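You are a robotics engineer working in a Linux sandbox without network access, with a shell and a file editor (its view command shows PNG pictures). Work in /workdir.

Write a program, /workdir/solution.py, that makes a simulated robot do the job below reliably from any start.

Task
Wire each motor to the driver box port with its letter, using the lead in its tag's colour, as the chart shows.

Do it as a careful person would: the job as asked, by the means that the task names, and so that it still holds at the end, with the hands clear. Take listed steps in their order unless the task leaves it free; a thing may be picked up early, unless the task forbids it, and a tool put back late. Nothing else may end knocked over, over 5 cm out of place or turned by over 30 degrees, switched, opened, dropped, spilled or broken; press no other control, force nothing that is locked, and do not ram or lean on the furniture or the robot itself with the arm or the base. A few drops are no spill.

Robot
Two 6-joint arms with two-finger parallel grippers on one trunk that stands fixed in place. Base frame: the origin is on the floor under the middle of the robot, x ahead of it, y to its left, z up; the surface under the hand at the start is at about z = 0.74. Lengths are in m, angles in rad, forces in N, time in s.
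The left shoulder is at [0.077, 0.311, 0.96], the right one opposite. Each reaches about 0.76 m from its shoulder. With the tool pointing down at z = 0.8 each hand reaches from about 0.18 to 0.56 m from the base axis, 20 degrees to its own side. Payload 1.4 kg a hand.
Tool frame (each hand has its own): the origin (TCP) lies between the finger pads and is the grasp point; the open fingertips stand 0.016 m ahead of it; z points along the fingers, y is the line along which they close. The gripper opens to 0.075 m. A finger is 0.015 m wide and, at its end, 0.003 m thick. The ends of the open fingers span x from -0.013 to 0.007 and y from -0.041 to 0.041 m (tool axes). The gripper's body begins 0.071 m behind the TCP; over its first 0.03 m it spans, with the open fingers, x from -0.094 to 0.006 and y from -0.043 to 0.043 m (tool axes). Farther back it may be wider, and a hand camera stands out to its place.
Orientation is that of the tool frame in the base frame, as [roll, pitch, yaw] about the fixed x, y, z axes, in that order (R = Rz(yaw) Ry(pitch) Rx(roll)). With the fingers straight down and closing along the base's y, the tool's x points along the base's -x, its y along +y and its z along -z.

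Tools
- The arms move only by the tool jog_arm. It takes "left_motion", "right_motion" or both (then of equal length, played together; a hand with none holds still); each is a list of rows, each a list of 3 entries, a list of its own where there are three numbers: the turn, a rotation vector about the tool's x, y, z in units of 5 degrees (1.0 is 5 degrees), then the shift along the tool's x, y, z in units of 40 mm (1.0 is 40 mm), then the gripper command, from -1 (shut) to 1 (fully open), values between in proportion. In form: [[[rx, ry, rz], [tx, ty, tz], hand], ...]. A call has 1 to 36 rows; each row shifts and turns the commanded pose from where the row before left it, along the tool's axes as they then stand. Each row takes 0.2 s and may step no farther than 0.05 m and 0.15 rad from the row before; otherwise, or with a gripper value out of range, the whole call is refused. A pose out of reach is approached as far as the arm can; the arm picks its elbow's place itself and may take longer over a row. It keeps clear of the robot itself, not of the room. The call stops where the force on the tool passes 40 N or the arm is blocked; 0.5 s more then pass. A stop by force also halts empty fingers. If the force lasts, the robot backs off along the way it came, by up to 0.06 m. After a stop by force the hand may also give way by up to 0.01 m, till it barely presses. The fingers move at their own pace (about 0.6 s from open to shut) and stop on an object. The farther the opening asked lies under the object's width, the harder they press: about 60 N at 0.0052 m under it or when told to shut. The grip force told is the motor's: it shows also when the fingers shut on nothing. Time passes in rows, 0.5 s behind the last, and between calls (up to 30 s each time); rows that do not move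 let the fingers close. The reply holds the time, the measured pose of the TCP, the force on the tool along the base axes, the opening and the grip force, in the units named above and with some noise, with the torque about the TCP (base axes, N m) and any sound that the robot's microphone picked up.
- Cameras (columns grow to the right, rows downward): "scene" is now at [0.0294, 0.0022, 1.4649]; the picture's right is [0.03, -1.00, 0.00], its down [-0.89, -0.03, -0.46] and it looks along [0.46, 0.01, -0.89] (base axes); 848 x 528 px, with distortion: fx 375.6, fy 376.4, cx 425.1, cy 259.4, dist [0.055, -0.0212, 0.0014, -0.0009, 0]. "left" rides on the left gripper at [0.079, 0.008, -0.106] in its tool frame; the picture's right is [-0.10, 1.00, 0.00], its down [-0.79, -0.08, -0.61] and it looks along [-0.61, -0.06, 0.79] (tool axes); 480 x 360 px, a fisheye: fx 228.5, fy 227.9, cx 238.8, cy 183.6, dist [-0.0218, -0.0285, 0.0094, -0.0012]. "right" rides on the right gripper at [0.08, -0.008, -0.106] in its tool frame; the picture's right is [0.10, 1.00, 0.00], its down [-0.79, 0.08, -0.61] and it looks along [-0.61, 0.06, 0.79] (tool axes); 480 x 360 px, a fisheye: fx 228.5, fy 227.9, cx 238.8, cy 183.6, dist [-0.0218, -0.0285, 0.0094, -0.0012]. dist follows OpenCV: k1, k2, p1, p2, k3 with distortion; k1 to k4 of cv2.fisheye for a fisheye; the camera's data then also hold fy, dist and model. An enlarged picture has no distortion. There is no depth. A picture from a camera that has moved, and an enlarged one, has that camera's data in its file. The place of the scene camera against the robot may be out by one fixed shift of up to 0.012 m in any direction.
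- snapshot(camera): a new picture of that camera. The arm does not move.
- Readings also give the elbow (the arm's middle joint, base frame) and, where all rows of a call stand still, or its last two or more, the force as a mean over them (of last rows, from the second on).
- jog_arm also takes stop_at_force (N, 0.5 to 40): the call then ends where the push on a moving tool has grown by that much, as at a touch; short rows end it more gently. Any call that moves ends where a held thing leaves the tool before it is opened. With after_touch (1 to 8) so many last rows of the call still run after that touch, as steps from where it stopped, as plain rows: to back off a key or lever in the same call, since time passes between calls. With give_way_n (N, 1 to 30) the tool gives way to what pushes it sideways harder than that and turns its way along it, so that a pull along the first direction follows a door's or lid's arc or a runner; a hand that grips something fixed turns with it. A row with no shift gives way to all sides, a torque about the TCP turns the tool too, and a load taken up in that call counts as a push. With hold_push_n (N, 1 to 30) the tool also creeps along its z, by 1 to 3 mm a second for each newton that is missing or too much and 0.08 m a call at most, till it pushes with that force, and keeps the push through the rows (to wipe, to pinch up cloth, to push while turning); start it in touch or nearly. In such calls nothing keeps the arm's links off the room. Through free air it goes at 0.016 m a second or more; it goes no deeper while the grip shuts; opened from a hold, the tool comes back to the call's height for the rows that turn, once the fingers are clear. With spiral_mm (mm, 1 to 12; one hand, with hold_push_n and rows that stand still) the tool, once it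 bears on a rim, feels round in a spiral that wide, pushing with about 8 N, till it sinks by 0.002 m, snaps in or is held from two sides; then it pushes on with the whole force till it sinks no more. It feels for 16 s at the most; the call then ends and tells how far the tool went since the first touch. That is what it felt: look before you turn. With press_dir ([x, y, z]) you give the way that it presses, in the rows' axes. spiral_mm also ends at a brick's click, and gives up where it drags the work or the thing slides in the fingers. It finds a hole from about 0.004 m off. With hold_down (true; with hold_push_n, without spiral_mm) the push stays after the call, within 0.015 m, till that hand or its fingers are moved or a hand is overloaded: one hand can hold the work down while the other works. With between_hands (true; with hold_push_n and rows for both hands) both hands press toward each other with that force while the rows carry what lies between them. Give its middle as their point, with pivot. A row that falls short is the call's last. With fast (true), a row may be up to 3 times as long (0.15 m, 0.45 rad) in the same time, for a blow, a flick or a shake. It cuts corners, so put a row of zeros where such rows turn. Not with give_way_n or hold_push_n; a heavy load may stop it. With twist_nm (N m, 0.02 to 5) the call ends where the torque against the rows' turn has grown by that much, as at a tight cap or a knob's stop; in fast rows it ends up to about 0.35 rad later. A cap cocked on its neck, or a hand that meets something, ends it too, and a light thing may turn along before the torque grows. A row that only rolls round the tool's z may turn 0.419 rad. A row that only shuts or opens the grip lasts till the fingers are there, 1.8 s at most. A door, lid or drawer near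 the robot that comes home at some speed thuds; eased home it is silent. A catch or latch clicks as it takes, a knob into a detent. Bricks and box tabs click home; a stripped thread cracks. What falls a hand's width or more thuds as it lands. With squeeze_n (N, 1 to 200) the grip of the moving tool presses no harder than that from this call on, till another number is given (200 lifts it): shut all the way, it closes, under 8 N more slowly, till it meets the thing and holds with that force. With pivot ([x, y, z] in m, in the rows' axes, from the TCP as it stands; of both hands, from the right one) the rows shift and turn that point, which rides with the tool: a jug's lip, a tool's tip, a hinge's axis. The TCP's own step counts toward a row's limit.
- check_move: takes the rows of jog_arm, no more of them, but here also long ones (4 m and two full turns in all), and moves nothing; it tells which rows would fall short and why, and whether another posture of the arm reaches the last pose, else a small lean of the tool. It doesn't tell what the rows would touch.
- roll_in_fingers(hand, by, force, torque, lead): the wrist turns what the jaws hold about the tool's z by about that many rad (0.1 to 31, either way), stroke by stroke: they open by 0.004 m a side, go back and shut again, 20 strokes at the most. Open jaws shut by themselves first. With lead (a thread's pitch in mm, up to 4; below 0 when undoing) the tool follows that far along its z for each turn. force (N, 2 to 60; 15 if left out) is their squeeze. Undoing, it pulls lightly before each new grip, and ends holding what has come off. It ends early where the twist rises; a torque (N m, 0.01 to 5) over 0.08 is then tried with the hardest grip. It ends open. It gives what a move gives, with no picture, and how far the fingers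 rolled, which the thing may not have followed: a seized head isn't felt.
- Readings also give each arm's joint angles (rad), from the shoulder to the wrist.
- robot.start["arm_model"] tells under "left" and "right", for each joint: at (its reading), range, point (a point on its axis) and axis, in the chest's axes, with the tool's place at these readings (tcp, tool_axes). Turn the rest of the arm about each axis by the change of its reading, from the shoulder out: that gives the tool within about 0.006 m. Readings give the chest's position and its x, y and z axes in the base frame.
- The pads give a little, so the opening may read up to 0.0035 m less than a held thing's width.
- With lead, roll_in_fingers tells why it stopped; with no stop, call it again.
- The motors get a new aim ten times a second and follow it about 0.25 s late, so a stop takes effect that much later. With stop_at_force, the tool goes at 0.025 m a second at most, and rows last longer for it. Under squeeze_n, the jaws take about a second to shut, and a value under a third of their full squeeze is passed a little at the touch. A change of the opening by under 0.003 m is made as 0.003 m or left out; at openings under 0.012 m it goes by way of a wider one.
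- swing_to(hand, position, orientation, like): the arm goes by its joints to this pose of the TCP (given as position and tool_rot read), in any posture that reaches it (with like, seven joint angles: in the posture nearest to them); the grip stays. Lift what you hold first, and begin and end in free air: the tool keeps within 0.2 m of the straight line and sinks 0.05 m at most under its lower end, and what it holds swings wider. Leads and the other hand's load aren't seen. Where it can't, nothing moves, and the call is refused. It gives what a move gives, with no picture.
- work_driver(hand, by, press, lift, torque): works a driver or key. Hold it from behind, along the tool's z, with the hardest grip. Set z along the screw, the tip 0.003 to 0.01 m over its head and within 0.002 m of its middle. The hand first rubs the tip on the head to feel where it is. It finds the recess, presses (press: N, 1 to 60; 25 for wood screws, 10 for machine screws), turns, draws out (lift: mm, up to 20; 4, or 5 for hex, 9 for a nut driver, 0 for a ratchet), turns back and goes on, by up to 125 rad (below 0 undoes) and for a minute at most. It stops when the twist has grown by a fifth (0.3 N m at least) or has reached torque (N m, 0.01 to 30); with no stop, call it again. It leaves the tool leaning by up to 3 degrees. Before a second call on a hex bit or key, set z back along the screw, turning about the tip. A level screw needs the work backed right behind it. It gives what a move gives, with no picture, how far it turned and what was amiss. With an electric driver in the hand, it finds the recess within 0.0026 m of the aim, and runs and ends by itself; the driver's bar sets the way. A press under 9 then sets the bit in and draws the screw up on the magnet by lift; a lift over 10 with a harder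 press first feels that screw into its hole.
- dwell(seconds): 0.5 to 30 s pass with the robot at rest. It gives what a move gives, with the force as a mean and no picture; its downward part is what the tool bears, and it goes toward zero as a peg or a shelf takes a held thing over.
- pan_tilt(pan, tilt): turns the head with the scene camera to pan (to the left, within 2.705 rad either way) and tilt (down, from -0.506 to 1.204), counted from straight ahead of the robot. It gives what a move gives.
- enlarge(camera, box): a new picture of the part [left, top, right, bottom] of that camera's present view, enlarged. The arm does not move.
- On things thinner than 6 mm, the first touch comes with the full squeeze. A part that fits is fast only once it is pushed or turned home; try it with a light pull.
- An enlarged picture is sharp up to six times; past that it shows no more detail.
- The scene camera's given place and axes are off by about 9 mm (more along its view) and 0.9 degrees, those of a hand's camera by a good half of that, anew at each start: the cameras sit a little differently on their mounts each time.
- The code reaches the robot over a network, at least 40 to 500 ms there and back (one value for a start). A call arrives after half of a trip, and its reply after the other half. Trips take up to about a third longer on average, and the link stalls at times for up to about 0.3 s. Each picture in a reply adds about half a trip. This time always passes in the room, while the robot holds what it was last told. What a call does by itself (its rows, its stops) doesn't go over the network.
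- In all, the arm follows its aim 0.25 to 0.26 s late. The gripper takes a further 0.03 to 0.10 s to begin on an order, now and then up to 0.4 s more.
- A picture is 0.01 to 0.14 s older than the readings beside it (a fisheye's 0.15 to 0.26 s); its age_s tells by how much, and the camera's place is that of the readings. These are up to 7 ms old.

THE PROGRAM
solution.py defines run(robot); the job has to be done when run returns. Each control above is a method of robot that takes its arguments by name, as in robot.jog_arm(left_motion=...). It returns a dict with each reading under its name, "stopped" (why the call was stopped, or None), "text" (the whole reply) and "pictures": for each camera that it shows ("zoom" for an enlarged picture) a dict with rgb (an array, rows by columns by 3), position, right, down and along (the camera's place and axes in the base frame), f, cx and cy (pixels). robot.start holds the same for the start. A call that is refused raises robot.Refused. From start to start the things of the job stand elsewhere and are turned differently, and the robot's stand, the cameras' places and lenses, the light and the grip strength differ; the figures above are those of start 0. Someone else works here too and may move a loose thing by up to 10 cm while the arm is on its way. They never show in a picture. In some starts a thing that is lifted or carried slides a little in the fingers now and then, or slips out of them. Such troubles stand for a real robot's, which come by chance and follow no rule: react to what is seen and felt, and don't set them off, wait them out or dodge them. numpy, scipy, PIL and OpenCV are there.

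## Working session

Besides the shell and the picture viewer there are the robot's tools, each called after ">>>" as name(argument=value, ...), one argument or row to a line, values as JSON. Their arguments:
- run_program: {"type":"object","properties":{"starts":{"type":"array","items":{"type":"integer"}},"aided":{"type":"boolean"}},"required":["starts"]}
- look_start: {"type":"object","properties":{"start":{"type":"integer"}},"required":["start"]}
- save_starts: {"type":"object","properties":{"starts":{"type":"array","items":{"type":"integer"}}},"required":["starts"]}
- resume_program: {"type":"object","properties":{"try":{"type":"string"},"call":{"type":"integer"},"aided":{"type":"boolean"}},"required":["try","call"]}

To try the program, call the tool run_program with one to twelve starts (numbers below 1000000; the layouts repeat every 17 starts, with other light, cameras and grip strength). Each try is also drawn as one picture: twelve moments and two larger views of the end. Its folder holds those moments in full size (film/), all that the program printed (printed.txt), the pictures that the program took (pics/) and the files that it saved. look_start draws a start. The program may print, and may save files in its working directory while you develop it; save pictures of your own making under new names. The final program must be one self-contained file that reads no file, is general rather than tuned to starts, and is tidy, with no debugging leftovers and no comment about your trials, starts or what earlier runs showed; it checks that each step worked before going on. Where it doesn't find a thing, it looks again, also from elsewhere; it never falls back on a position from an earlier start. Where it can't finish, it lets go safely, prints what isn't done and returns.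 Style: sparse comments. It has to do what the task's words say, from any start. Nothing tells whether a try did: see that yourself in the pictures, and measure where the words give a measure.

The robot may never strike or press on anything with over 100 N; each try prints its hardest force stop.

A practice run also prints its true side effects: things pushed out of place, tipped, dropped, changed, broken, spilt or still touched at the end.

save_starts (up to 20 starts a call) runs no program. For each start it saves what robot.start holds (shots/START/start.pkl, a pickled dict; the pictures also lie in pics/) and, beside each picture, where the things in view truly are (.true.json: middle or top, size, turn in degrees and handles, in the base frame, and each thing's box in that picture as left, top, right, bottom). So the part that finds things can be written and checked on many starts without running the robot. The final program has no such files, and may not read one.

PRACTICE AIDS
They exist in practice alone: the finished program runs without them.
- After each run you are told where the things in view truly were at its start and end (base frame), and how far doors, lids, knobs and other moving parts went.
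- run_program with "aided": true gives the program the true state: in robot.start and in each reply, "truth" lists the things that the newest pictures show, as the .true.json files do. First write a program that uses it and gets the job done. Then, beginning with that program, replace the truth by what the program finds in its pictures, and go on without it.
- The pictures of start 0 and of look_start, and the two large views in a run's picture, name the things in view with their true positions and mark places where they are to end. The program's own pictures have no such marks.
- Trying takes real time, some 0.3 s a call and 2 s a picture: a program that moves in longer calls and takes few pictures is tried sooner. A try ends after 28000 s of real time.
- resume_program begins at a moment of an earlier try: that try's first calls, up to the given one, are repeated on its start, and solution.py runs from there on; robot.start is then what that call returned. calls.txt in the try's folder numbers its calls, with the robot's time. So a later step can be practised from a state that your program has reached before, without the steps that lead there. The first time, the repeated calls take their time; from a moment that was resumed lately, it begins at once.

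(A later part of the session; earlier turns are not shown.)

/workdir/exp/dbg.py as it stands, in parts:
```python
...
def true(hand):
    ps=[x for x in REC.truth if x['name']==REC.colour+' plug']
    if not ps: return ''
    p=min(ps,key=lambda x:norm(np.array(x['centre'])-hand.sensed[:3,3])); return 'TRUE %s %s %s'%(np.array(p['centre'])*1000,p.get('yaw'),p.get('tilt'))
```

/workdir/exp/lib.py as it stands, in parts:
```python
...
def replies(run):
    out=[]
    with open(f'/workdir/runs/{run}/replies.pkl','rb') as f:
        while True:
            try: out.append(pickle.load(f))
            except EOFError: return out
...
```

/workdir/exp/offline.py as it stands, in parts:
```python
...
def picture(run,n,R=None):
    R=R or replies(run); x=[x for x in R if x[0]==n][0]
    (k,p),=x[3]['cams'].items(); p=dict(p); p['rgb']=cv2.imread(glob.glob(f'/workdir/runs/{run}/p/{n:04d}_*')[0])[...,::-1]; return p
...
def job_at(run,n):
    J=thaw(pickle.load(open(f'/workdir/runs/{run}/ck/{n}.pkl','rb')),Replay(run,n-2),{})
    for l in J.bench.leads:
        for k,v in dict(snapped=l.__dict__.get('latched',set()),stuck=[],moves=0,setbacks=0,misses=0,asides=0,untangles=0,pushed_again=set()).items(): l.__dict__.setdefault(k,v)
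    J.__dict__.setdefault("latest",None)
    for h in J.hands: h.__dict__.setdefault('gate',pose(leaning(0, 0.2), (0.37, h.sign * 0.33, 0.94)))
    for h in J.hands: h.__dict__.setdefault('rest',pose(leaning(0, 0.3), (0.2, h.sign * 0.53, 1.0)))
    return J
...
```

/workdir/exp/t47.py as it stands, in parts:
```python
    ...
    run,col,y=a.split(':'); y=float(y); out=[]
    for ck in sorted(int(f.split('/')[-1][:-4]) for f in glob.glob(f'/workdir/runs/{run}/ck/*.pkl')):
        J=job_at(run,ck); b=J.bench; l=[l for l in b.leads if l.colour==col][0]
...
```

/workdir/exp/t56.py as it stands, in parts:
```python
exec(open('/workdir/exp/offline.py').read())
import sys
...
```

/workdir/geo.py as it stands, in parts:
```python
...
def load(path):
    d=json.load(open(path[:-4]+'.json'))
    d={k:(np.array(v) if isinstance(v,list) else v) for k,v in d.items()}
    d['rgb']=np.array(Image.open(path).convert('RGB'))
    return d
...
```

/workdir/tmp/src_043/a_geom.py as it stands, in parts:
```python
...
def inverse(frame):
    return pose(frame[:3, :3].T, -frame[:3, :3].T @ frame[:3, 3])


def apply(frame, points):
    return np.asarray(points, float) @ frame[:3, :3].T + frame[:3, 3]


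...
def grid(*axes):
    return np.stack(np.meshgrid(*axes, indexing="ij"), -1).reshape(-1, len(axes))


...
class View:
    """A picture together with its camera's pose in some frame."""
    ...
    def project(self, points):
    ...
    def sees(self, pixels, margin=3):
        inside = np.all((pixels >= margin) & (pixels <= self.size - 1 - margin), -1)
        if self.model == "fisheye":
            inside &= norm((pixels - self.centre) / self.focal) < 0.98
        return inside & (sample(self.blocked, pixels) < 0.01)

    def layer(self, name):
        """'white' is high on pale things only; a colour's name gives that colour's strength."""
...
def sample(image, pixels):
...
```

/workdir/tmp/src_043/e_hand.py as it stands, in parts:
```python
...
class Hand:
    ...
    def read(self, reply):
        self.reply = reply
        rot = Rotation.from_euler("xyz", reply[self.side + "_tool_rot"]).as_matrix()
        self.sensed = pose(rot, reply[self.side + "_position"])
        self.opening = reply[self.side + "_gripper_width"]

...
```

View /workdir/tmp/a.png

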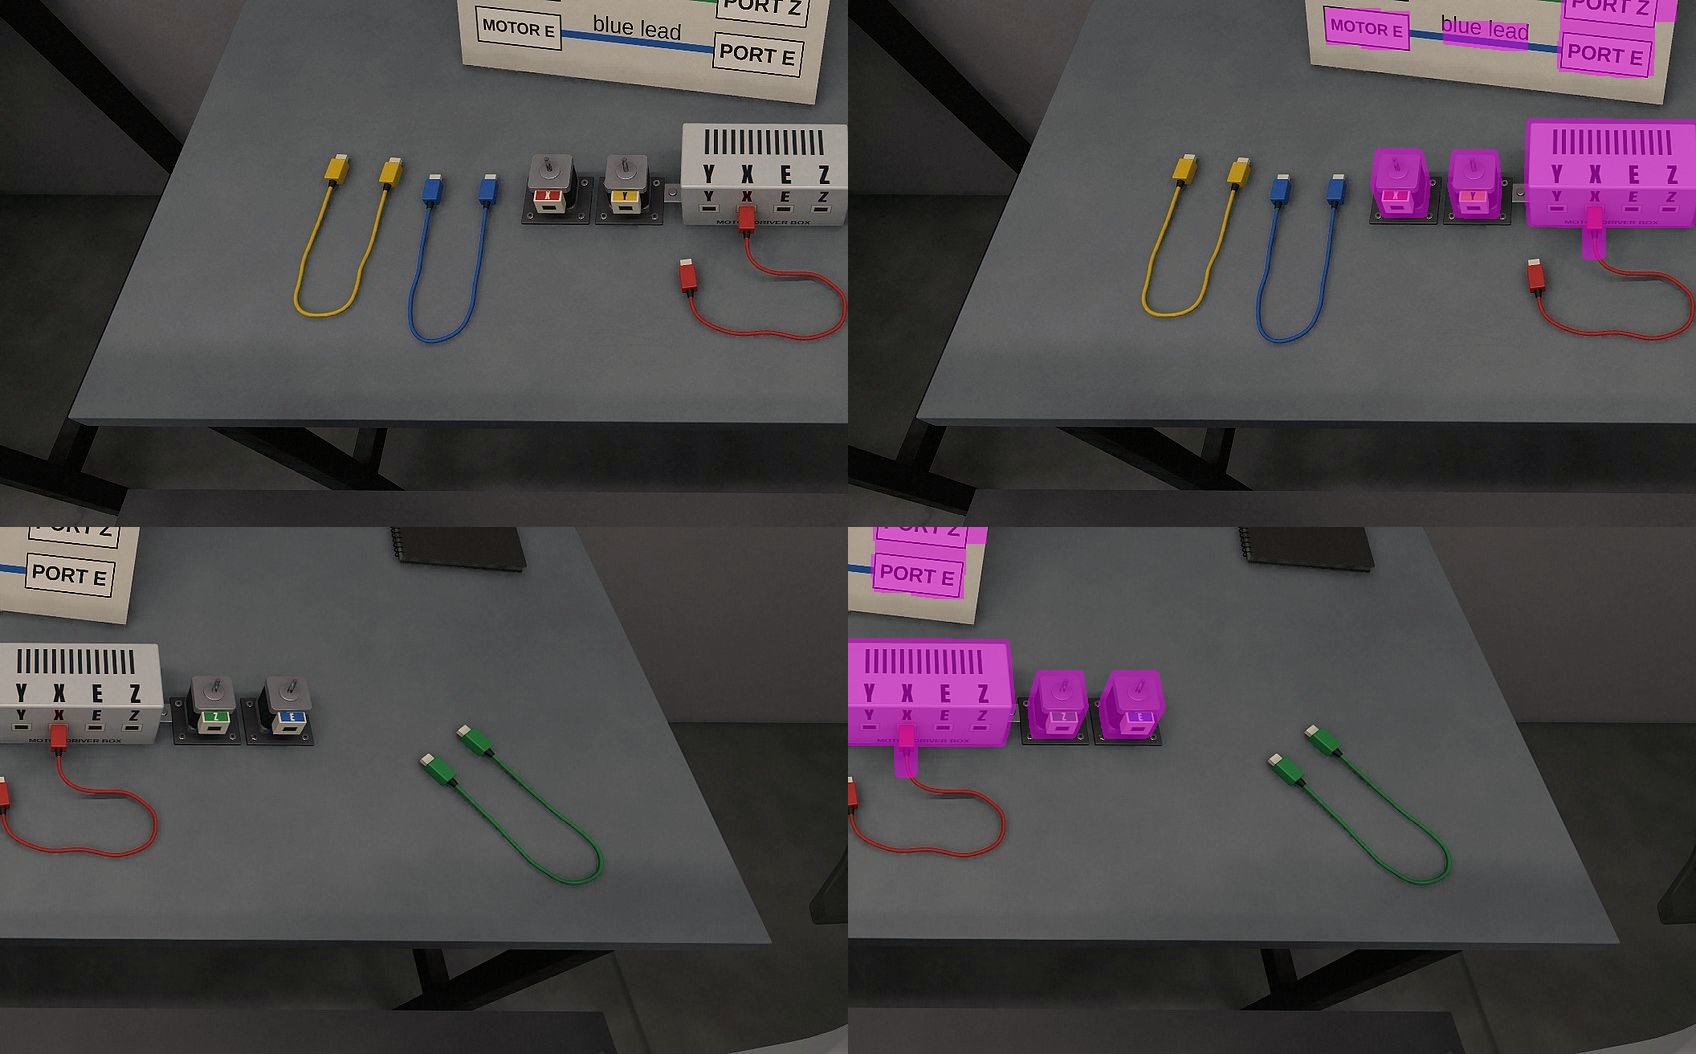

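```bash
cd /workdir && ls shots | wc -l; ls shots | head -50 | tr '\n' ' '; echo; ls shots/0 shots/0/*; cat shots/0/pics/*scene*.true.json 2>/dev/null | head -c 1800; echo; for r in runs/0[2-4]*_start*; do [ -d $r/ck ] && echo $r; done | wc -l; ls runs/043_start714 runs/043_start714/pics | head -30
```

```text
21
0 1 10 11 12 13 14 15 16 17008 2 3 4 421 424 5 5116 6 7 8 9 
shots/0/start.pkl

shots/0:
pics
start.pkl

shots/0/pics:
000_left.json
000_left.png
000_left.true.json
000_right.json
000_right.png
000_right.true.json
000_scene.json
000_scene.png
000_scene.true.json
{"time_s": 0.0, "things": [{"name": "red lead", "centre": [0.499, -0.289, 0.743], "corners": [[0.442, -0.311, 0.742], [0.573, -0.323, 0.746], [0.584, -0.264, 0.746], [0.44, -0.265, 0.742]], "top_z": 0.746, "box": [541, 215, 572, 256]}, {"name": "red plug", "centre": [0.603, -0.268, 0.746], "size": [0.016, 0.013, 0.042], "yaw": -101.0, "tilt": 90, "foot_top_z": [0.74, 0.753]}, {"name": "red plug", "centre": [0.591, -0.327, 0.746], "size": [0.016, 0.013, 0.042], "yaw": -101.0, "tilt": 90, "foot_top_z": [0.74, 0.753]}, {"name": "yellow lead", "centre": [0.294, 0.44, 0.743], "corners": [[0.363, 0.389, 0.746], [0.379, 0.446, 0.746], [0.242, 0.476, 0.742], [0.23, 0.432, 0.742]], "top_z": 0.746, "box": [180, 266, 243, 340]}, {"name": "yellow plug", "centre": [0.398, 0.441, 0.746], "size": [0.016, 0.013, 0.042], "yaw": -106.0, "tilt": 90, "foot_top_z": [0.74, 0.753], "box": [213, 249, 229, 268]}, {"name": "yellow plug", "centre": [0.381, 0.383, 0.746], "size": [0.016, 0.013, 0.042], "yaw": -106.0, "tilt": 90, "foot_top_z": [0.74, 0.753], "box": [239, 256, 255, 276]}, {"name": "green lead", "centre": [0.346, -0.424, 0.743], "corners": [[0.294, -0.459, 0.742], [0.43, -0.438, 0.746], [0.418, -0.379, 0.746], [0.289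, -0.41, 0.742]], "top_z": 0.746, "box": [609, 256, 657, 323]}, {"name": "green plug", "centre": [0.449, -0.434, 0.746], "size": [0.016, 0.013, 0.042], "yaw": -79.0, "tilt": 90, "foot_top_z": [0.74, 0.753], "box": [620, 239, 634, 257]}, {"name": "green plug", "centre": [0.437, -0.376, 0.746], "size": [0.016, 0.013, 0.042], "yaw": -79.0, "tilt": 90, "foot_top_z": [0.74, 0.753]}, {"name": "blue lead", "centre": [0.473, 0.343, 0.743], "corners": [[0.532, 0.28, 0.746], [0.559, 0.334, 0.746], [0.423, 0.387, 0.742], [0.41, 0.351, 0.742]], "top_z": 0.746, "box": [250, 198, 309, 
156
runs/043_start714:
calls.txt
film
film.png
pics
printed.txt
solution.py

runs/043_start714/pics:
000_left.json
000_left.png
000_right.json
000_right.png
000_scene.json
000_scene.png
005_scene.json
005_scene.png
006_zoom.json
006_zoom.png
008_zoom.json
008_zoom.png
009_left.json
009_left.png
010_zoom.json
010_zoom.png
015_zoom.json
015_zoom.png
016_right.json
016_right.png
017_zoom.json
```

```bash
cd /workdir && python3 - <<'EOF'
import json
for s in (0,2,10):
    t=json.load(open(f'shots/{s}/pics/000_scene.true.json'))
    for x in t['things']:
        if 'lead' not in x['name'] and 'plug' not in x['name']: print(s,{k:v for k,v in x.items() if k!='corners'})
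EOF
```

```text
(no output)
```

```bash
cd /workdir && python3 - <<'EOF'
import json
t=json.load(open(f'shots/0/pics/000_scene.true.json'))
print(t.keys(),[x['name'] for x in t['things']])
EOF
cat > exp/t57.py <<'EOF'
# table level and chart level in the first survey of every debug run
exec(open('/workdir/exp/offline.py').read())
import os,re
note=lambda *a:None
out={}
for d in sorted(glob.glob('/workdir/runs/0[2-9]*_start*')):
    run=os.path.basename(d)
    cks=sorted(int(os.path.basename(f)[:-4]) for f in glob.glob(d+'/ck/*.pkl'))
    if not cks or cks[0]>40: continue
    s=int(run.split('start')[1])
    if s in out: continue
    try:
        J=job_at(run,cks[0]); b=J.bench; R=b.robot.R
        pics=[picture(run,cks[0]-1+k,R) for k in (0,1)]
        out[s]=dict(run=run,pics=[{k:v for k,v in p.items()} for p in pics],correction=b.correction,rig=b.rig,ck=cks[0])
    except Exception as e: print(run,'skip',repr(e)[:80])
pickle.dump(out,open('/workdir/tmp/surveys.pkl','wb')); print(len(out))
EOF
python3 exp/t57.py | tail -5
```

```text
dict_keys(['time_s', 'things']) ['red lead', 'red plug', 'red plug', 'yellow lead', 'yellow plug', 'yellow plug', 'green lead', 'green plug', 'green plug', 'blue lead', 'blue plug', 'blue plug']
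111
```

```bash
cd /workdir && cat > exp/t58.py <<'EOF'
exec(open('/workdir/exp/offline.py').read())
S=pickle.load(open('/workdir/tmp/surveys.pkl','rb'))
rows=[]
for s,d in S.items():
    r=[]
    for p in d['pics']:
        v=View(p); v.camera=d['correction']@v.camera
        raw=np.asarray(p['rgb'],float).mean(2)
        w=v.layer('white')
        pts=apply(d['rig'],grid(np.arange(-0.18,0.2,0.01),np.arange(-0.55,0.55,0.01),[0])); px=v.project(pts); ok=v.sees(px)
        t=np.median(sample(w,px[ok])); traw=np.median(sample(raw.astype('f4'),px[ok]))
        smooth=cv2.medianBlur(np.clip(w,0,255).astype('u1'),21).astype('f4')
        loc=apply(inverse(d['rig']),pts)
        free=ok&((loc[:,0]<-0.03)|(np.abs(loc[:,1])>0.3))&((loc[:,0]<0.1)|(np.abs(loc[:,1])>0.4))
        hi=np.max(sample(smooth,px[free]))
        # chart: points behind the box
        c=apply(d['rig'],grid(np.arange(0.24,0.3,0.005),np.arange(-0.08,0.08,0.005),[0])); cp=v.project(c); ok=v.sees(cp)
        ch=np.median(sample(w,cp[ok])) if ok.sum()>10 else np.nan
        r.append((traw,t,hi/t,ch/t,ch))
    rows.append((s,*r[0],*r[1]))
rows=np.array(rows)
np.set_printoptions(precision=2)
print('raw table pct',np.percentile(rows[:,1],[0,5,25,50,75,95,100]))
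print('bal table pct',np.percentile(rows[:,[2,7]],[0,5,25,50,75,95,100]))
print('table hi/t',np.percentile(rows[:,[3,8]],[0,5,25,50,75,95,100]))
print('chart/t',np.nanpercentile(rows[:,[4,9]],[0,2,5,25,50,75,95,100]))
print('chart abs',np.nanpercentile(rows[:,[5,10]],[0,2,5,25,50,75,95,100]))
print(rows[np.argsort(rows[:,1])[:8]])
print(rows[np.argsort(np.nanmin(rows[:,[4,9]],1))[:10]])
print(rows[np.argsort(-np.nanmax(rows[:,[3,8]],1))[:6]])
EOF
python3 exp/t58.py
```

```text
raw table pct [ 53.61  95.62 104.16 111.11 121.26 133.07 141.15]
bal table pct [ 85.41 118.18 120.02 121.03 122.61 124.53 125.64]
table hi/t [1.05 1.06 1.07 1.09 1.11 1.13 1.15]
chart/t [1.41 1.44 1.45 1.48 1.52 1.56 1.61 1.65]
chart abs [141.34 170.53 172.8  177.53 183.12 191.19 198.12 205.13]
[[784.    53.61  90.77   1.08   1.56 141.8   50.27  85.41   1.15   1.65 141.34]
 [344.    88.85 120.29   1.06   1.53 184.38  84.56 124.3    1.12   1.61 200.05]
 [510.    91.43 120.04   1.07   1.46 174.84  88.27 122.27   1.1    1.51 184.14]
 [214.    94.5  121.06   1.06   1.53 185.24  88.09 125.07   1.13   1.64 205.13]
 [  8.    94.61 119.9    1.09   1.49 178.07  91.86 121.21   1.1    1.53 185.5 ]
 [110.    95.58 120.02   1.1    1.47 176.46  91.64 122.51   1.1    1.53 187.81]
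 [737.    95.67 117.59   1.08   1.47 173.09  90.9  119.87   1.08   1.54 184.52]
 [ 30.    96.28 121.09   1.07   1.5  181.08  92.19 119.99   1.11   1.57 188.5 ]]
[[ 20.   123.46 119.02   1.07   1.41 167.66 117.97 122.18   1.1    1.47 180.2 ]
 [105.   127.22 120.32   1.07   1.41 170.   121.58 122.81   1.11   1.48 182.32]
 [343.   120.75 119.14   1.08   1.43 170.38 116.27 121.22   1.09   1.49 180.64]
 [  3.   116.68 119.18   1.07   1.43 170.96 112.01 120.96   1.1    1.49 179.83]
 [134.   125.05 119.19   1.05   1.44 171.52 118.7  121.19   1.09   1.52 184.82]
 [513.   115.52 119.08   1.07   1.45 172.17 110.61 121.75   1.1    1.51 183.7 ]
 [  0.   105.56 121.34   1.07   1.45 175.65 101.49 122.88   1.1    1.51 185.02]
 [321.   119.62 117.88   1.06   1.45 170.74 113.96 121.28   1.08   1.52 184.66]
 [219.   136.23 118.83   1.07   1.45 172.24 129.3  121.61   1.09   1.53 186.19]
 [306.   109.93 120.89   1.07   1.45 175.39 106.   122.67   1.1    1.5  184.27]]
[[784.    53.61  90.77   1.08   1.56 141.8   50.27  85.41   1.15   1.65 141.34]
 [792.   111.11 120.51   1.06   1.49 179.71 103.32 123.97   1.15   1.61 199.73]
 [359.   103.66 120.18   1.07   1.54 185.37  97.59 125.22   1.14   1.63 204.13]
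 [  2.   102.57 119.29   1.08   1.54 183.77  96.54 123.94   1.14   1.63 202.56]
 [214.    94.5  121.06   1.06   1.53 185.24  88.09 125.07   1.13   1.64 205.13]
 [104.   110.68 120.07   1.07   1.5  180.51 104.74 122.77   1.13   1.58 194.29]]
```

>>> save_starts(
  starts=[784,300001,300002,300003,300004,300005,300006,300007,300008,300009,300010,300011,300012,300013,300014,300015,300016,300017,300018,300019],
)

```text
shots/784: start.pkl, pics/000_scene.true.json, pics/000_right.true.json, pics/000_left.true.json
shots/300001: start.pkl, pics/000_scene.true.json, pics/000_right.true.json, pics/000_left.true.json
shots/300002: start.pkl, pics/000_scene.true.json, pics/000_right.true.json, pics/000_left.true.json
shots/300003: start.pkl, pics/000_scene.true.json, pics/000_right.true.json, pics/000_left.true.json
shots/300004: start.pkl, pics/000_scene.true.json, pics/000_right.true.json, pics/000_left.true.json
shots/300005: start.pkl, pics/000_scene.true.json, pics/000_right.true.json, pics/000_left.true.json
shots/300006: start.pkl, pics/000_scene.true.json, pics/000_right.true.json, pics/000_left.true.json
shots/300007: start.pkl, pics/000_scene.true.json, pics/000_right.true.json, pics/000_left.true.json
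shots/300008: start.pkl, pics/000_scene.true.json, pics/000_right.true.json, pics/000_left.true.json
shots/300009: start.pkl, pics/000_scene.true.json, pics/000_right.true.json, pics/000_left.true.json
shots/300010: start.pkl, pics/000_scene.true.json, pics/000_right.true.json, pics/000_left.true.json
shots/300011: start.pkl, pics/000_scene.true.json, pics/000_right.true.json, pics/000_left.true.json
shots/300012: start.pkl, pics/000_scene.true.json, pics/000_right.true.json, pics/000_left.true.json
shots/300013: start.pkl, pics/000_scene.true.json, pics/000_right.true.json, pics/000_left.true.json
shots/300014: start.pkl, pics/000_scene.true.json, pics/000_right.true.json, pics/000_left.true.json
shots/300015: start.pkl, pics/000_scene.true.json, pics/000_right.true.json, pics/000_left.true.json
shots/300016: start.pkl, pics/000_scene.true.json, pics/000_right.true.json, pics/000_left.true.json
shots/300017: start.pkl, pics/000_scene.true.json, pics/000_right.true.json, pics/000_left.true.json
shots/300018: start.pkl, pics/000_scene.true.json, pics/000_right.true.json, pics/000_left.true.json
shots/300019: start.pkl, pics/000_scene.true.json, pics/000_right.true.json, pics/000_left.true.json
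```

```bash
cd /workdir && cat > exp/t59.py <<'EOF'
import glob,os,cv2,numpy as np
rows={}
for d in glob.glob('/workdir/runs/*_start*')+glob.glob('/workdir/shots/*'):
    s=int(d.split('start')[-1]) if 'runs' in d else int(os.path.basename(d))
    if s in rows: continue
    r=[]
    for cam in ('scene','left','right'):
        im=cv2.imread(f'{d}/pics/000_{cam}.png')
        if im is None: break
        p=im[::4,::4].reshape(-1,3).astype(float); p=p[p.mean(1)>0.55*np.percentile(p.mean(1),80)]
        r.append(np.median(p.mean(1)))
    if len(r)==3: rows[s]=r
A=np.array([[s,*r] for s,r in rows.items()]); np.set_printoptions(precision=0,suppress=True)
print(len(A)); print(np.percentile(A[:,1:],[0,1,5,25,50,75,95,99,100],axis=0).T)
for k in (1,2,3): print(A[np.argsort(A[:,k])[:4]].tolist(), A[np.argsort(-A[:,k])[:2]].tolist())
EOF
python3 exp/t59.py
```

```text
189
[[ 51.  81.  85.  95. 102. 108. 121. 129. 138.]
 [ 73.  80.  86.  94. 101. 109. 121. 129. 132.]
 [ 67.  72.  77.  85.  92. 100. 115. 121. 147.]]
[[784.0, 50.666666666666664, 103.66666666666667, 115.33333333333333], [319.0, 81.0, 84.66666666666667, 91.66666666666667], [344.0, 81.33333333333333, 125.33333333333333, 99.33333333333333], [737.0, 82.0, 103.33333333333333, 71.66666666666667]] [[408.0, 138.0, 90.0, 95.0], [300002.0, 134.0, 124.66666666666667, 88.33333333333333]]
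[[680.0, 93.66666666666667, 73.33333333333333, 82.0], [684.0, 92.66666666666667, 79.66666666666667, 106.0], [1.0, 89.0, 80.0, 91.0], [419.0, 100.0, 80.66666666666667, 99.0]] [[619.0, 100.0, 132.0, 99.0], [725.0, 110.0, 131.0, 107.33333333333333]]
[[15.0, 93.0, 102.0, 67.33333333333333], [23.0, 96.0, 94.33333333333333, 71.0], [737.0, 82.0, 103.33333333333333, 71.66666666666667], [682.0, 93.33333333333333, 100.33333333333333, 72.66666666666667]] [[750.0, 113.0, 108.33333333333333, 146.66666666666666], [300016.0, 117.0, 93.66666666666667, 139.66666666666666]][ WARN:0@1.104] global loadsave.cpp:275 findDecoder imread_('/workdir/runs/025_start2/pics/000_scene.png'): can't open/read file: check file path/integrity
[ WARN:0@2.850] global loadsave.cpp:275 findDecoder imread_('/workdir/runs/037_start5116/pics/000_scene.png'): can't open/read file: check file path/integrity
```

```bash
cd /workdir && cat src/e_hand.py
```

```text
JOINTS = [0, 1, 3, 4, 5, 6]
STIFFNESS = np.array([80.0, 80.0, 80.0, 10.0, 10.0, 10.0])  # N m per rad
DOWNWARD = np.diag([-1.0, 1.0, -1.0])


class Setback(Exception):
    """A step did not go as planned, so the scene has to be looked at anew."""


def leaning(yaw, lean):
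    """The tool pointing down and forward by lean, with its camera behind it."""
    return turn([0, 0, yaw]) @ turn([0, -lean, 0]) @ DOWNWARD


def lifted(frame, height):
    return pose(at=(0, 0, height)) @ frame


def between(start, end, share):
    rot = start[:3, :3] @ turn(share * turn_of(start[:3, :3].T @ end[:3, :3]))
    return pose(rot, start[:3, 3] + share * (end[:3, 3] - start[:3, 3]))


def gap(start, end):
    return norm(end[:3, 3] - start[:3, 3]), norm(turn_of(start[:3, :3].T @ end[:3, :3]))


class Arm:
    def __init__(self, start, side):
        model = start["arm_model"][side]
        chest = pose(np.array(start["chest axes"]).T, start["chest position"])
        self.home = np.array(model["at"])[JOINTS]
        self.limits = np.array(model["range"])[JOINTS]
        self.points = apply(chest, np.array(model["point"])[JOINTS])
        self.axes = unit(np.array(model["axis"])[JOINTS] @ chest[:3, :3].T)
        self.tool = chest @ pose(turn(turn_of(np.array(model["tool_axes"]).T)), model["tcp"])

    def forward(self, angles):
        frame, points, axes = np.eye(4), [], []
        for point, axis, rot in zip(self.points, self.axes, turn(self.axes * (angles - self.home)[:, None])):
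            points.append(apply(frame, point))
            axes.append(frame[:3, :3] @ axis)
            frame = frame @ pose(rot, point - rot @ point)
        return frame @ self.tool, np.array(points), np.array(axes)

    def solve(self, target, angles=None):
        """Joint angles for a tool pose, or None where it is out of reach."""
        if angles is None:
            toward = target[:2, 3] - self.points[0, :2]
            swing = np.arctan2(toward[1], toward[0]) * self.axes[0, 2]
            angles = np.array([swing, 0.6, 1.8, 0.4, 1.57, 0.0])
        for _ in range(25):
            frame, points, axes = self.forward(angles)
            miss = np.r_[target[:3, 3] - frame[:3, 3], 0.3 * turn_of(target[:3, :3] @ frame[:3, :3].T)]
            if norm(miss) < 2e-5:
                return angles
            jacobian = np.r_[np.cross(axes, frame[:3, 3] - points).T, 0.3 * axes.T]
            change = jacobian.T @ np.linalg.solve(jacobian @ jacobian.T + 1e-5 * np.eye(6), miss)
            angles = np.clip(angles + change * min(1.0, 0.6 / np.abs(change).max()), *self.limits.T)
        return None

    def ease(self, target):
        """How far (rad) the pose keeps from the joints' ends and a stretched elbow; below 0 out of reach."""
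        angles = self.solve(target)
        if angles is None:
            return -1.0
        room = np.minimum(angles - self.limits[:, 0], self.limits[:, 1] - angles)
        return float(min(3 * room.min(), angles[2] - 0.35))


class Hand:
    """One arm. Poses given to it are true ones; its readings are off by offset and skew."""

    def __init__(self, robot, side):
        self.robot, self.side = robot, side
        self.sign = 1 if side == "left" else -1
        self.arm = Arm(robot.start, side)
        self.read(robot.start)
        self.aim = self.sensed.copy()
        self.order = min(self.opening, FULL_OPENING)
        self.camera = inverse(self.sensed) @ camera_pose(robot.start["pictures"][side])
        self.offset, self.skew, self.lag = np.zeros(3), np.eye(3), np.zeros(3)
        self.held, self.strayed = None, False
        self.rest = pose(leaning(0, 0.3), (0.2, self.sign * 0.53, 1.0))
        self.gate = pose(leaning(0, 0.2), (0.37, self.sign * 0.33, 0.94))
        self.lens = View(robot.start["pictures"][side])

    def read(self, reply):
        self.reply = reply
        rot = Rotation.from_euler("xyz", reply[self.side + "_tool_rot"]).as_matrix()
        self.sensed = pose(rot, reply[self.side + "_position"])
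        self.opening = reply[self.side + "_gripper_width"]

    @property
    def tool(self):
        return pose(self.sensed[:3, :3] @ self.skew, self.sensed[:3, 3] + self.offset)

    def as_read(self, tool):
        return pose(tool[:3, :3] @ self.skew.T, tool[:3, 3] - self.offset)

    def learn(self, tool):
        """Takes in the tool's true pose as a picture showed it."""
        self.skew = self.sensed[:3, :3].T @ tool[:3, :3]
        self.offset = tool[:3, 3] - self.sensed[:3, 3]

    def rows(self, aims):
        grip = float(np.clip(2 * self.order / FULL_OPENING - 1, -1, 1))
        steps = [inverse(start) @ end for start, end in zip([self.aim] + aims, aims)]
        rows = [[(turn_of(step[:3, :3]) / np.radians(5)).tolist(), (step[:3, 3] / 0.04).tolist(), grip]
                for step in steps]
        return {self.side + "_motion": rows}

    def jog(self, aims, may_stop=False, **options):
        """Plays a row for each aim, or several where one would be too long; returns what was heard."""
        steps, heard = [], ""
        for start, aim in zip([self.aim] + aims, aims):
            count = max(1, int(np.ceil(np.max(np.divide(gap(start, aim), (0.049, 0.145))))))
            steps += [between(start, aim, (i + 1) / count) for i in range(count)]
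        for first in range(0, len(steps), 36):
            batch = steps[first:first + 36]
            reply = self.robot.jog_arm(**self.rows(batch), **options)
            self.read(reply)
            self.aim, heard = batch[-1], heard + str(reply.get("heard", ""))
            if reply["stopped"] or "out of reach" in reply["text"]:
                self.read(self.robot.dwell(seconds=0.6))
                self.aim, self.lag, self.strayed = self.sensed, np.zeros(3), True
                if may_stop:
                    break
                raise Setback(f"the {self.side} arm did not get there: {reply['stopped'] or 'out of reach'}")
        return heard

    def round_body(self, tool):
        """The stops between the hand's rest and a pose that keep the arm off the trunk."""
        return [self.gate] if self.sign * tool[1, 3] < 0.3 else []

    def could_go(self, *tools):
        """Asks the robot whether the hand can go from rest through these poses and back."""
        stops = (*self.round_body(tools[0]), *tools, *self.round_body(tools[-1]), self.rest)
        aims = [self.as_read(tool) for tool in stops]
        try:
            return "fall short" not in self.robot.check_move(**self.rows(aims))["text"]
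        except self.robot.Refused:
            return False

    def park(self):
        if gap(self.sensed, self.rest)[0] > 0.05:
            with suppress(Setback):
                raised = lifted(self.tool, max(0.0, TABLE_Z + 0.1 - self.tool[2, 3]))
                self.move(raised, *self.round_body(self.tool), self.rest)
        shift, angle = gap(self.sensed, self.aim)
        if self.strayed or shift > 0.01 or angle > 0.035:  # near the trunk, rows can fall short untold
            self.read(self.robot.swing_to(hand=self.side, position=self.rest[:3, 3].tolist(),
                                          orientation=Rotation.from_matrix(self.rest[:3, :3]).as_euler("xyz").tolist(),
                                          like=np.insert(self.arm.solve(self.rest), 2, 0).tolist()))
            self.strayed = bool(self.reply["stopped"])
            self.aim = self.sensed if self.strayed else self.rest

    def move(self, *tools, speed=0.24, may_stop=False):
        """Goes through true tool poses on straight lines, starting and ending gently."""
        stops = [self.aim] + [self.as_read(tool) for tool in tools]
        lengths = [max(shift / (0.2 * speed), angle / min(0.14, 0.8 * speed), 1e-6)
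                   for shift, angle in itertools.starmap(gap, zip(stops, stops[1:]))]
        marks = np.r_[0, np.cumsum(lengths)]
        count = int(np.ceil(marks[-1] + (1.5 if marks[-1] > 1 else 0)))
        pace = np.minimum(np.minimum(np.arange(count), np.arange(count)[::-1]) * 0.4 + 0.45, 1)
        aims = []
        for mark in np.cumsum(pace) / pace.sum() * marks[-1]:
            leg = min(np.searchsorted(marks, mark), len(lengths)) - 1
            aims.append(between(stops[leg], stops[leg + 1], (mark - marks[leg]) / lengths[leg]))
        self.lag = np.zeros(3)
        self.jog(aims, may_stop)
        if self.strayed:  # after a stop, only a rest in free air tells where the command lies
            self.aim = self.sensed

    def creep(self, tool, tolerance=np.inf):
        """A short step, with the command led by as much as the soft joints have stayed behind."""
        for _ in range(4):
            goal = pose(at=self.lag) @ self.as_read(tool)
            count = int(gap(self.aim, goal)[0] / 0.008) + 1
            self.jog([between(self.aim, goal, (i + 1) / count) for i in range(count)])
            miss = tool[:3, 3] - self.tool[:3, 3]
            self.lag = np.clip(self.lag + 0.75 * miss, -0.012, 0.012)
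            if norm(miss) < tolerance:
                break

    def pressing(self, tool, force, point):
        """The aim at which the joints, bent by a force at point, leave the tool in its pose."""
        angles = self.arm.solve(self.as_read(tool))
        if angles is None:
            raise Setback("the socket is out of reach")
        _, points, axes = self.arm.forward(angles)
        torques = np.cross(axes, point - self.offset - points) @ force
        return pose(at=self.lag) @ self.arm.forward(angles + torques / STIFFNESS)[0]

    def set_opening(self, opening, force=200):
        self.order = opening
        self.jog([self.aim], may_stop=True, squeeze_n=force)

    def can_reach(self, *tools):
        return all(self.arm.ease(self.as_read(tool)) > 0.12 for tool in tools)

    def view(self, picture):
        view = View(picture, self.tool @ self.camera)
        for hull in hand_hulls(self.opening):
            block(view, apply(self.tool, hull), 0.8 * MM)
        return view

    def look(self):
        return self.view(self.robot.snapshot(camera=self.side)["pictures"][self.side])

    def look_closely(self, point, half_width):
        self.lens.camera = self.tool @ self.camera
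        middle = np.clip(self.lens.project(point), 60, self.lens.size - 60)
        half = np.clip(half_width * self.lens.focal[0] / norm(point - self.lens.eye), 30, 120)
        box = np.r_[np.maximum(middle - half, 0), np.minimum(middle + half, self.lens.size)]
        return self.view(self.robot.enlarge(camera=self.side, box=[int(v) for v in box])["pictures"]["zoom"])

    def find_fingers(self):
        """Corrects the camera's place on the tool from where it sees the fingertips."""
        view = self.look_closely(apply(self.tool, APEX), self.opening / 2 + 0.025)
        view.camera, view.blocked = self.camera, 0 * view.blocked
        parts = [(finger_edges(self.opening), "grey")]
        toward = unit(APEX - view.eye)
        across = unit(np.cross(toward, FRONT))
        shifts = grid(np.arange(-20, 21, 2), np.arange(-13, 14), np.arange(-13, 14)) * MM
        frame = best_shift(view, parts, np.eye(4), shifts @ [toward, across, np.cross(toward, across)], 0.7 * MM)
        fit = fit_model(view, lambda eye: parts, frame, [0.01] * 3 + [0.004] * 3, stages=(2, 1.4, 1, 1))
        if fit.share > 0.7:
            self.camera = inverse(fit.frame) @ self.camera
        return fit.share > 0.7
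```

>>> save_starts(
  starts=[300020,300021,300022,300023,300024,300025,300026,300027,300028,300029,300030,300031,300032,300033,300034,300035,300036,300037,300038,300039],
)

```text
shots/300020: start.pkl, pics/000_scene.true.json, pics/000_right.true.json, pics/000_left.true.json
shots/300021: start.pkl, pics/000_scene.true.json, pics/000_right.true.json, pics/000_left.true.json
shots/300022: start.pkl, pics/000_scene.true.json, pics/000_right.true.json, pics/000_left.true.json
shots/300023: start.pkl, pics/000_scene.true.json, pics/000_right.true.json, pics/000_left.true.json
shots/300024: start.pkl, pics/000_scene.true.json, pics/000_right.true.json, pics/000_left.true.json
shots/300025: start.pkl, pics/000_scene.true.json, pics/000_right.true.json, pics/000_left.true.json
shots/300026: start.pkl, pics/000_scene.true.json, pics/000_right.true.json, pics/000_left.true.json
shots/300027: start.pkl, pics/000_scene.true.json, pics/000_right.true.json, pics/000_left.true.json
shots/300028: start.pkl, pics/000_scene.true.json, pics/000_right.true.json, pics/000_left.true.json
shots/300029: start.pkl, pics/000_scene.true.json, pics/000_right.true.json, pics/000_left.true.json
shots/300030: start.pkl, pics/000_scene.true.json, pics/000_right.true.json, pics/000_left.true.json
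shots/300031: start.pkl, pics/000_scene.true.json, pics/000_right.true.json, pics/000_left.true.json
shots/300032: start.pkl, pics/000_scene.true.json, pics/000_right.true.json, pics/000_left.true.json
shots/300033: start.pkl, pics/000_scene.true.json, pics/000_right.true.json, pics/000_left.true.json
shots/300034: start.pkl, pics/000_scene.true.json, pics/000_right.true.json, pics/000_left.true.json
shots/300035: start.pkl, pics/000_scene.true.json, pics/000_right.true.json, pics/000_left.true.json
shots/300036: start.pkl, pics/000_scene.true.json, pics/000_right.true.json, pics/000_left.true.json
shots/300037: start.pkl, pics/000_scene.true.json, pics/000_right.true.json, pics/000_left.true.json
shots/300038: start.pkl, pics/000_scene.true.json, pics/000_right.true.json, pics/000_left.true.json
shots/300039: start.pkl, pics/000_scene.true.json, pics/000_right.true.json, pics/000_left.true.json
```

>>> save_starts(
  starts=[300040,300041,300042,300043,300044,300045,300046,300047,300048,300049,300050,300051,300052,300053,300054,300055,300056,300057,300058,300059],
)

```text
shots/300040: start.pkl, pics/000_scene.true.json, pics/000_right.true.json, pics/000_left.true.json
shots/300041: start.pkl, pics/000_scene.true.json, pics/000_right.true.json, pics/000_left.true.json
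shots/300042: start.pkl, pics/000_scene.true.json, pics/000_right.true.json, pics/000_left.true.json
shots/300043: start.pkl, pics/000_scene.true.json, pics/000_right.true.json, pics/000_left.true.json
shots/300044: start.pkl, pics/000_scene.true.json, pics/000_right.true.json, pics/000_left.true.json
shots/300045: start.pkl, pics/000_scene.true.json, pics/000_right.true.json, pics/000_left.true.json
shots/300046: start.pkl, pics/000_scene.true.json, pics/000_right.true.json, pics/000_left.true.json
shots/300047: start.pkl, pics/000_scene.true.json, pics/000_right.true.json, pics/000_left.true.json
shots/300048: start.pkl, pics/000_scene.true.json, pics/000_right.true.json, pics/000_left.true.json
shots/300049: start.pkl, pics/000_scene.true.json, pics/000_right.true.json, pics/000_left.true.json
shots/300050: start.pkl, pics/000_scene.true.json, pics/000_right.true.json, pics/000_left.true.json
shots/300051: start.pkl, pics/000_scene.true.json, pics/000_right.true.json, pics/000_left.true.json
shots/300052: start.pkl, pics/000_scene.true.json, pics/000_right.true.json, pics/000_left.true.json
shots/300053: start.pkl, pics/000_scene.true.json, pics/000_right.true.json, pics/000_left.true.json
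shots/300054: start.pkl, pics/000_scene.true.json, pics/000_right.true.json, pics/000_left.true.json
shots/300055: start.pkl, pics/000_scene.true.json, pics/000_right.true.json, pics/000_left.true.json
shots/300056: start.pkl, pics/000_scene.true.json, pics/000_right.true.json, pics/000_left.true.json
shots/300057: start.pkl, pics/000_scene.true.json, pics/000_right.true.json, pics/000_left.true.json
shots/300058: start.pkl, pics/000_scene.true.json, pics/000_right.true.json, pics/000_left.true.json
shots/300059: start.pkl, pics/000_scene.true.json, pics/000_right.true.json, pics/000_left.true.json
```

>>> save_starts(
  starts=[300060,300061,300062,300063,300064,300065,300066,300067,300068,300069,300070,300071,300072,300073,300074,300075,300076,300077,300078,300079],
)

```text
shots/300060: start.pkl, pics/000_scene.true.json, pics/000_right.true.json, pics/000_left.true.json
shots/300061: start.pkl, pics/000_scene.true.json, pics/000_right.true.json, pics/000_left.true.json
shots/300062: start.pkl, pics/000_scene.true.json, pics/000_right.true.json, pics/000_left.true.json
shots/300063: start.pkl, pics/000_scene.true.json, pics/000_right.true.json, pics/000_left.true.json
shots/300064: start.pkl, pics/000_scene.true.json, pics/000_right.true.json, pics/000_left.true.json
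shots/300065: start.pkl, pics/000_scene.true.json, pics/000_right.true.json, pics/000_left.true.json
shots/300066: start.pkl, pics/000_scene.true.json, pics/000_right.true.json, pics/000_left.true.json
shots/300067: start.pkl, pics/000_scene.true.json, pics/000_right.true.json, pics/000_left.true.json
shots/300068: start.pkl, pics/000_scene.true.json, pics/000_right.true.json, pics/000_left.true.json
shots/300069: start.pkl, pics/000_scene.true.json, pics/000_right.true.json, pics/000_left.true.json
shots/300070: start.pkl, pics/000_scene.true.json, pics/000_right.true.json, pics/000_left.true.json
shots/300071: start.pkl, pics/000_scene.true.json, pics/000_right.true.json, pics/000_left.true.json
shots/300072: start.pkl, pics/000_scene.true.json, pics/000_right.true.json, pics/000_left.true.json
shots/300073: start.pkl, pics/000_scene.true.json, pics/000_right.true.json, pics/000_left.true.json
shots/300074: start.pkl, pics/000_scene.true.json, pics/000_right.true.json, pics/000_left.true.json
shots/300075: start.pkl, pics/000_scene.true.json, pics/000_right.true.json, pics/000_left.true.json
shots/300076: start.pkl, pics/000_scene.true.json, pics/000_right.true.json, pics/000_left.true.json
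shots/300077: start.pkl, pics/000_scene.true.json, pics/000_right.true.json, pics/000_left.true.json
shots/300078: start.pkl, pics/000_scene.true.json, pics/000_right.true.json, pics/000_left.true.json
shots/300079: start.pkl, pics/000_scene.true.json, pics/000_right.true.json, pics/000_left.true.json
```

>>> save_starts(
  starts=[300080,300081,300082,300083,300084,300085,300086,300087,300088,300089,300090,300091,300092,300093,300094,300095,300096,300097,300098,300099],
)

```text
shots/300080: start.pkl, pics/000_scene.true.json, pics/000_right.true.json, pics/000_left.true.json
shots/300081: start.pkl, pics/000_scene.true.json, pics/000_right.true.json, pics/000_left.true.json
shots/300082: start.pkl, pics/000_scene.true.json, pics/000_right.true.json, pics/000_left.true.json
shots/300083: start.pkl, pics/000_scene.true.json, pics/000_right.true.json, pics/000_left.true.json
shots/300084: start.pkl, pics/000_scene.true.json, pics/000_right.true.json, pics/000_left.true.json
shots/300085: start.pkl, pics/000_scene.true.json, pics/000_right.true.json, pics/000_left.true.json
shots/300086: start.pkl, pics/000_scene.true.json, pics/000_right.true.json, pics/000_left.true.json
shots/300087: start.pkl, pics/000_scene.true.json, pics/000_right.true.json, pics/000_left.true.json
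shots/300088: start.pkl, pics/000_scene.true.json, pics/000_right.true.json, pics/000_left.true.json
shots/300089: start.pkl, pics/000_scene.true.json, pics/000_right.true.json, pics/000_left.true.json
shots/300090: start.pkl, pics/000_scene.true.json, pics/000_right.true.json, pics/000_left.true.json
shots/300091: start.pkl, pics/000_scene.true.json, pics/000_right.true.json, pics/000_left.true.json
shots/300092: start.pkl, pics/000_scene.true.json, pics/000_right.true.json, pics/000_left.true.json
shots/300093: start.pkl, pics/000_scene.true.json, pics/000_right.true.json, pics/000_left.true.json
shots/300094: start.pkl, pics/000_scene.true.json, pics/000_right.true.json, pics/000_left.true.json
shots/300095: start.pkl, pics/000_scene.true.json, pics/000_right.true.json, pics/000_left.true.json
shots/300096: start.pkl, pics/000_scene.true.json, pics/000_right.true.json, pics/000_left.true.json
shots/300097: start.pkl, pics/000_scene.true.json, pics/000_right.true.json, pics/000_left.true.json
shots/300098: start.pkl, pics/000_scene.true.json, pics/000_right.true.json, pics/000_left.true.json
shots/300099: start.pkl, pics/000_scene.true.json, pics/000_right.true.json, pics/000_left.true.json
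```

```bash
cd /workdir; python3 exp/t59.py 2>/dev/null; cat > exp/t60.py <<'EOF'
# level of each picture relative to its camera's level at the start
exec(open('/workdir/exp/offline.py').read())
import sys,os
def level(im):
    p=im[::4,::4].reshape(-1,3).astype(float); p=p[p.mean(1)>0.55*np.percentile(p.mean(1),80)]+1
    return np.median(p.mean(1))
allr={'scene':[],'hand':[]}; absr={'scene':[],'hand':[]}
for run in sys.argv[1:]:
    d='/workdir/runs/'+run
    ref={c:level(cv2.imread(f'{d}/pics/000_{c}.png')) for c in ('scene','left','right')}
    for x in replies(run):
        if x[1] in ('enlarge','snapshot'):
            cam=x[2]['camera']; f=glob.glob(f'{d}/p/{x[0]:04d}_*')
            if f:
                l=level(cv2.imread(f[0])); k='scene' if cam=='scene' else 'hand'; allr[k].append(l/ref[cam]); absr[k].append(l)
np.set_printoptions(precision=2)
for k in allr: print(k,len(allr[k]),np.percentile(allr[k],[0,1,5,25,50,75,95,99,100]),np.percentile(absr[k],[0,1,5,25,50,75,95,99,100]))
EOF
python3 exp/t60.py $(cd runs; ls -d 044_* 045_* | grep -v 784)
```

```text
269
[[ 51.  78.  85.  95. 102. 108. 120. 130. 138.]
 [ 71.  79.  83.  93. 101. 109. 121. 129. 132.]
 [ 66.  70.  75.  84.  92. 100. 114. 124. 147.]]
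[[784.0, 50.666666666666664, 103.66666666666667, 115.33333333333333], [300025.0, 63.333333333333336, 110.0, 90.33333333333333], [300079.0, 76.0, 82.66666666666667, 74.66666666666667], [300096.0, 78.66666666666667, 88.0, 73.0]] [[408.0, 138.0, 90.0, 95.0], [300055.0, 134.33333333333334, 101.66666666666667, 90.66666666666667]]
[[300021.0, 95.66666666666667, 71.0, 81.0], [680.0, 93.66666666666667, 73.33333333333333, 82.0], [300066.0, 99.66666666666667, 79.0, 91.33333333333333], [684.0, 92.66666666666667, 79.66666666666667, 106.0]] [[619.0, 100.0, 132.0, 99.0], [300033.0, 109.66666666666667, 131.33333333333334, 105.0]]
[[300065.0, 88.33333333333333, 92.0, 66.5], [15.0, 93.0, 102.0, 67.33333333333333], [300076.0, 92.66666666666667, 87.66666666666667, 69.33333333333333], [300071.0, 95.33333333333333, 80.0, 70.0]] [[750.0, 113.0, 108.33333333333333, 146.66666666666666], [300016.0, 117.0, 93.66666666666667, 139.66666666666666]]
scene 1010 [0.94 0.96 0.97 1.   1.06 1.08 1.16 1.18 1.2 ] [ 87.67  90.33  93.   100.   107.   114.33 130.67 135.   140.  ]
hand 2708 [0.47 0.59 0.67 0.76 0.85 0.94 1.08 1.21 1.4 ] [ 45.    58.    64.67  74.67  83.67  93.33 110.22 123.   136.67]
```

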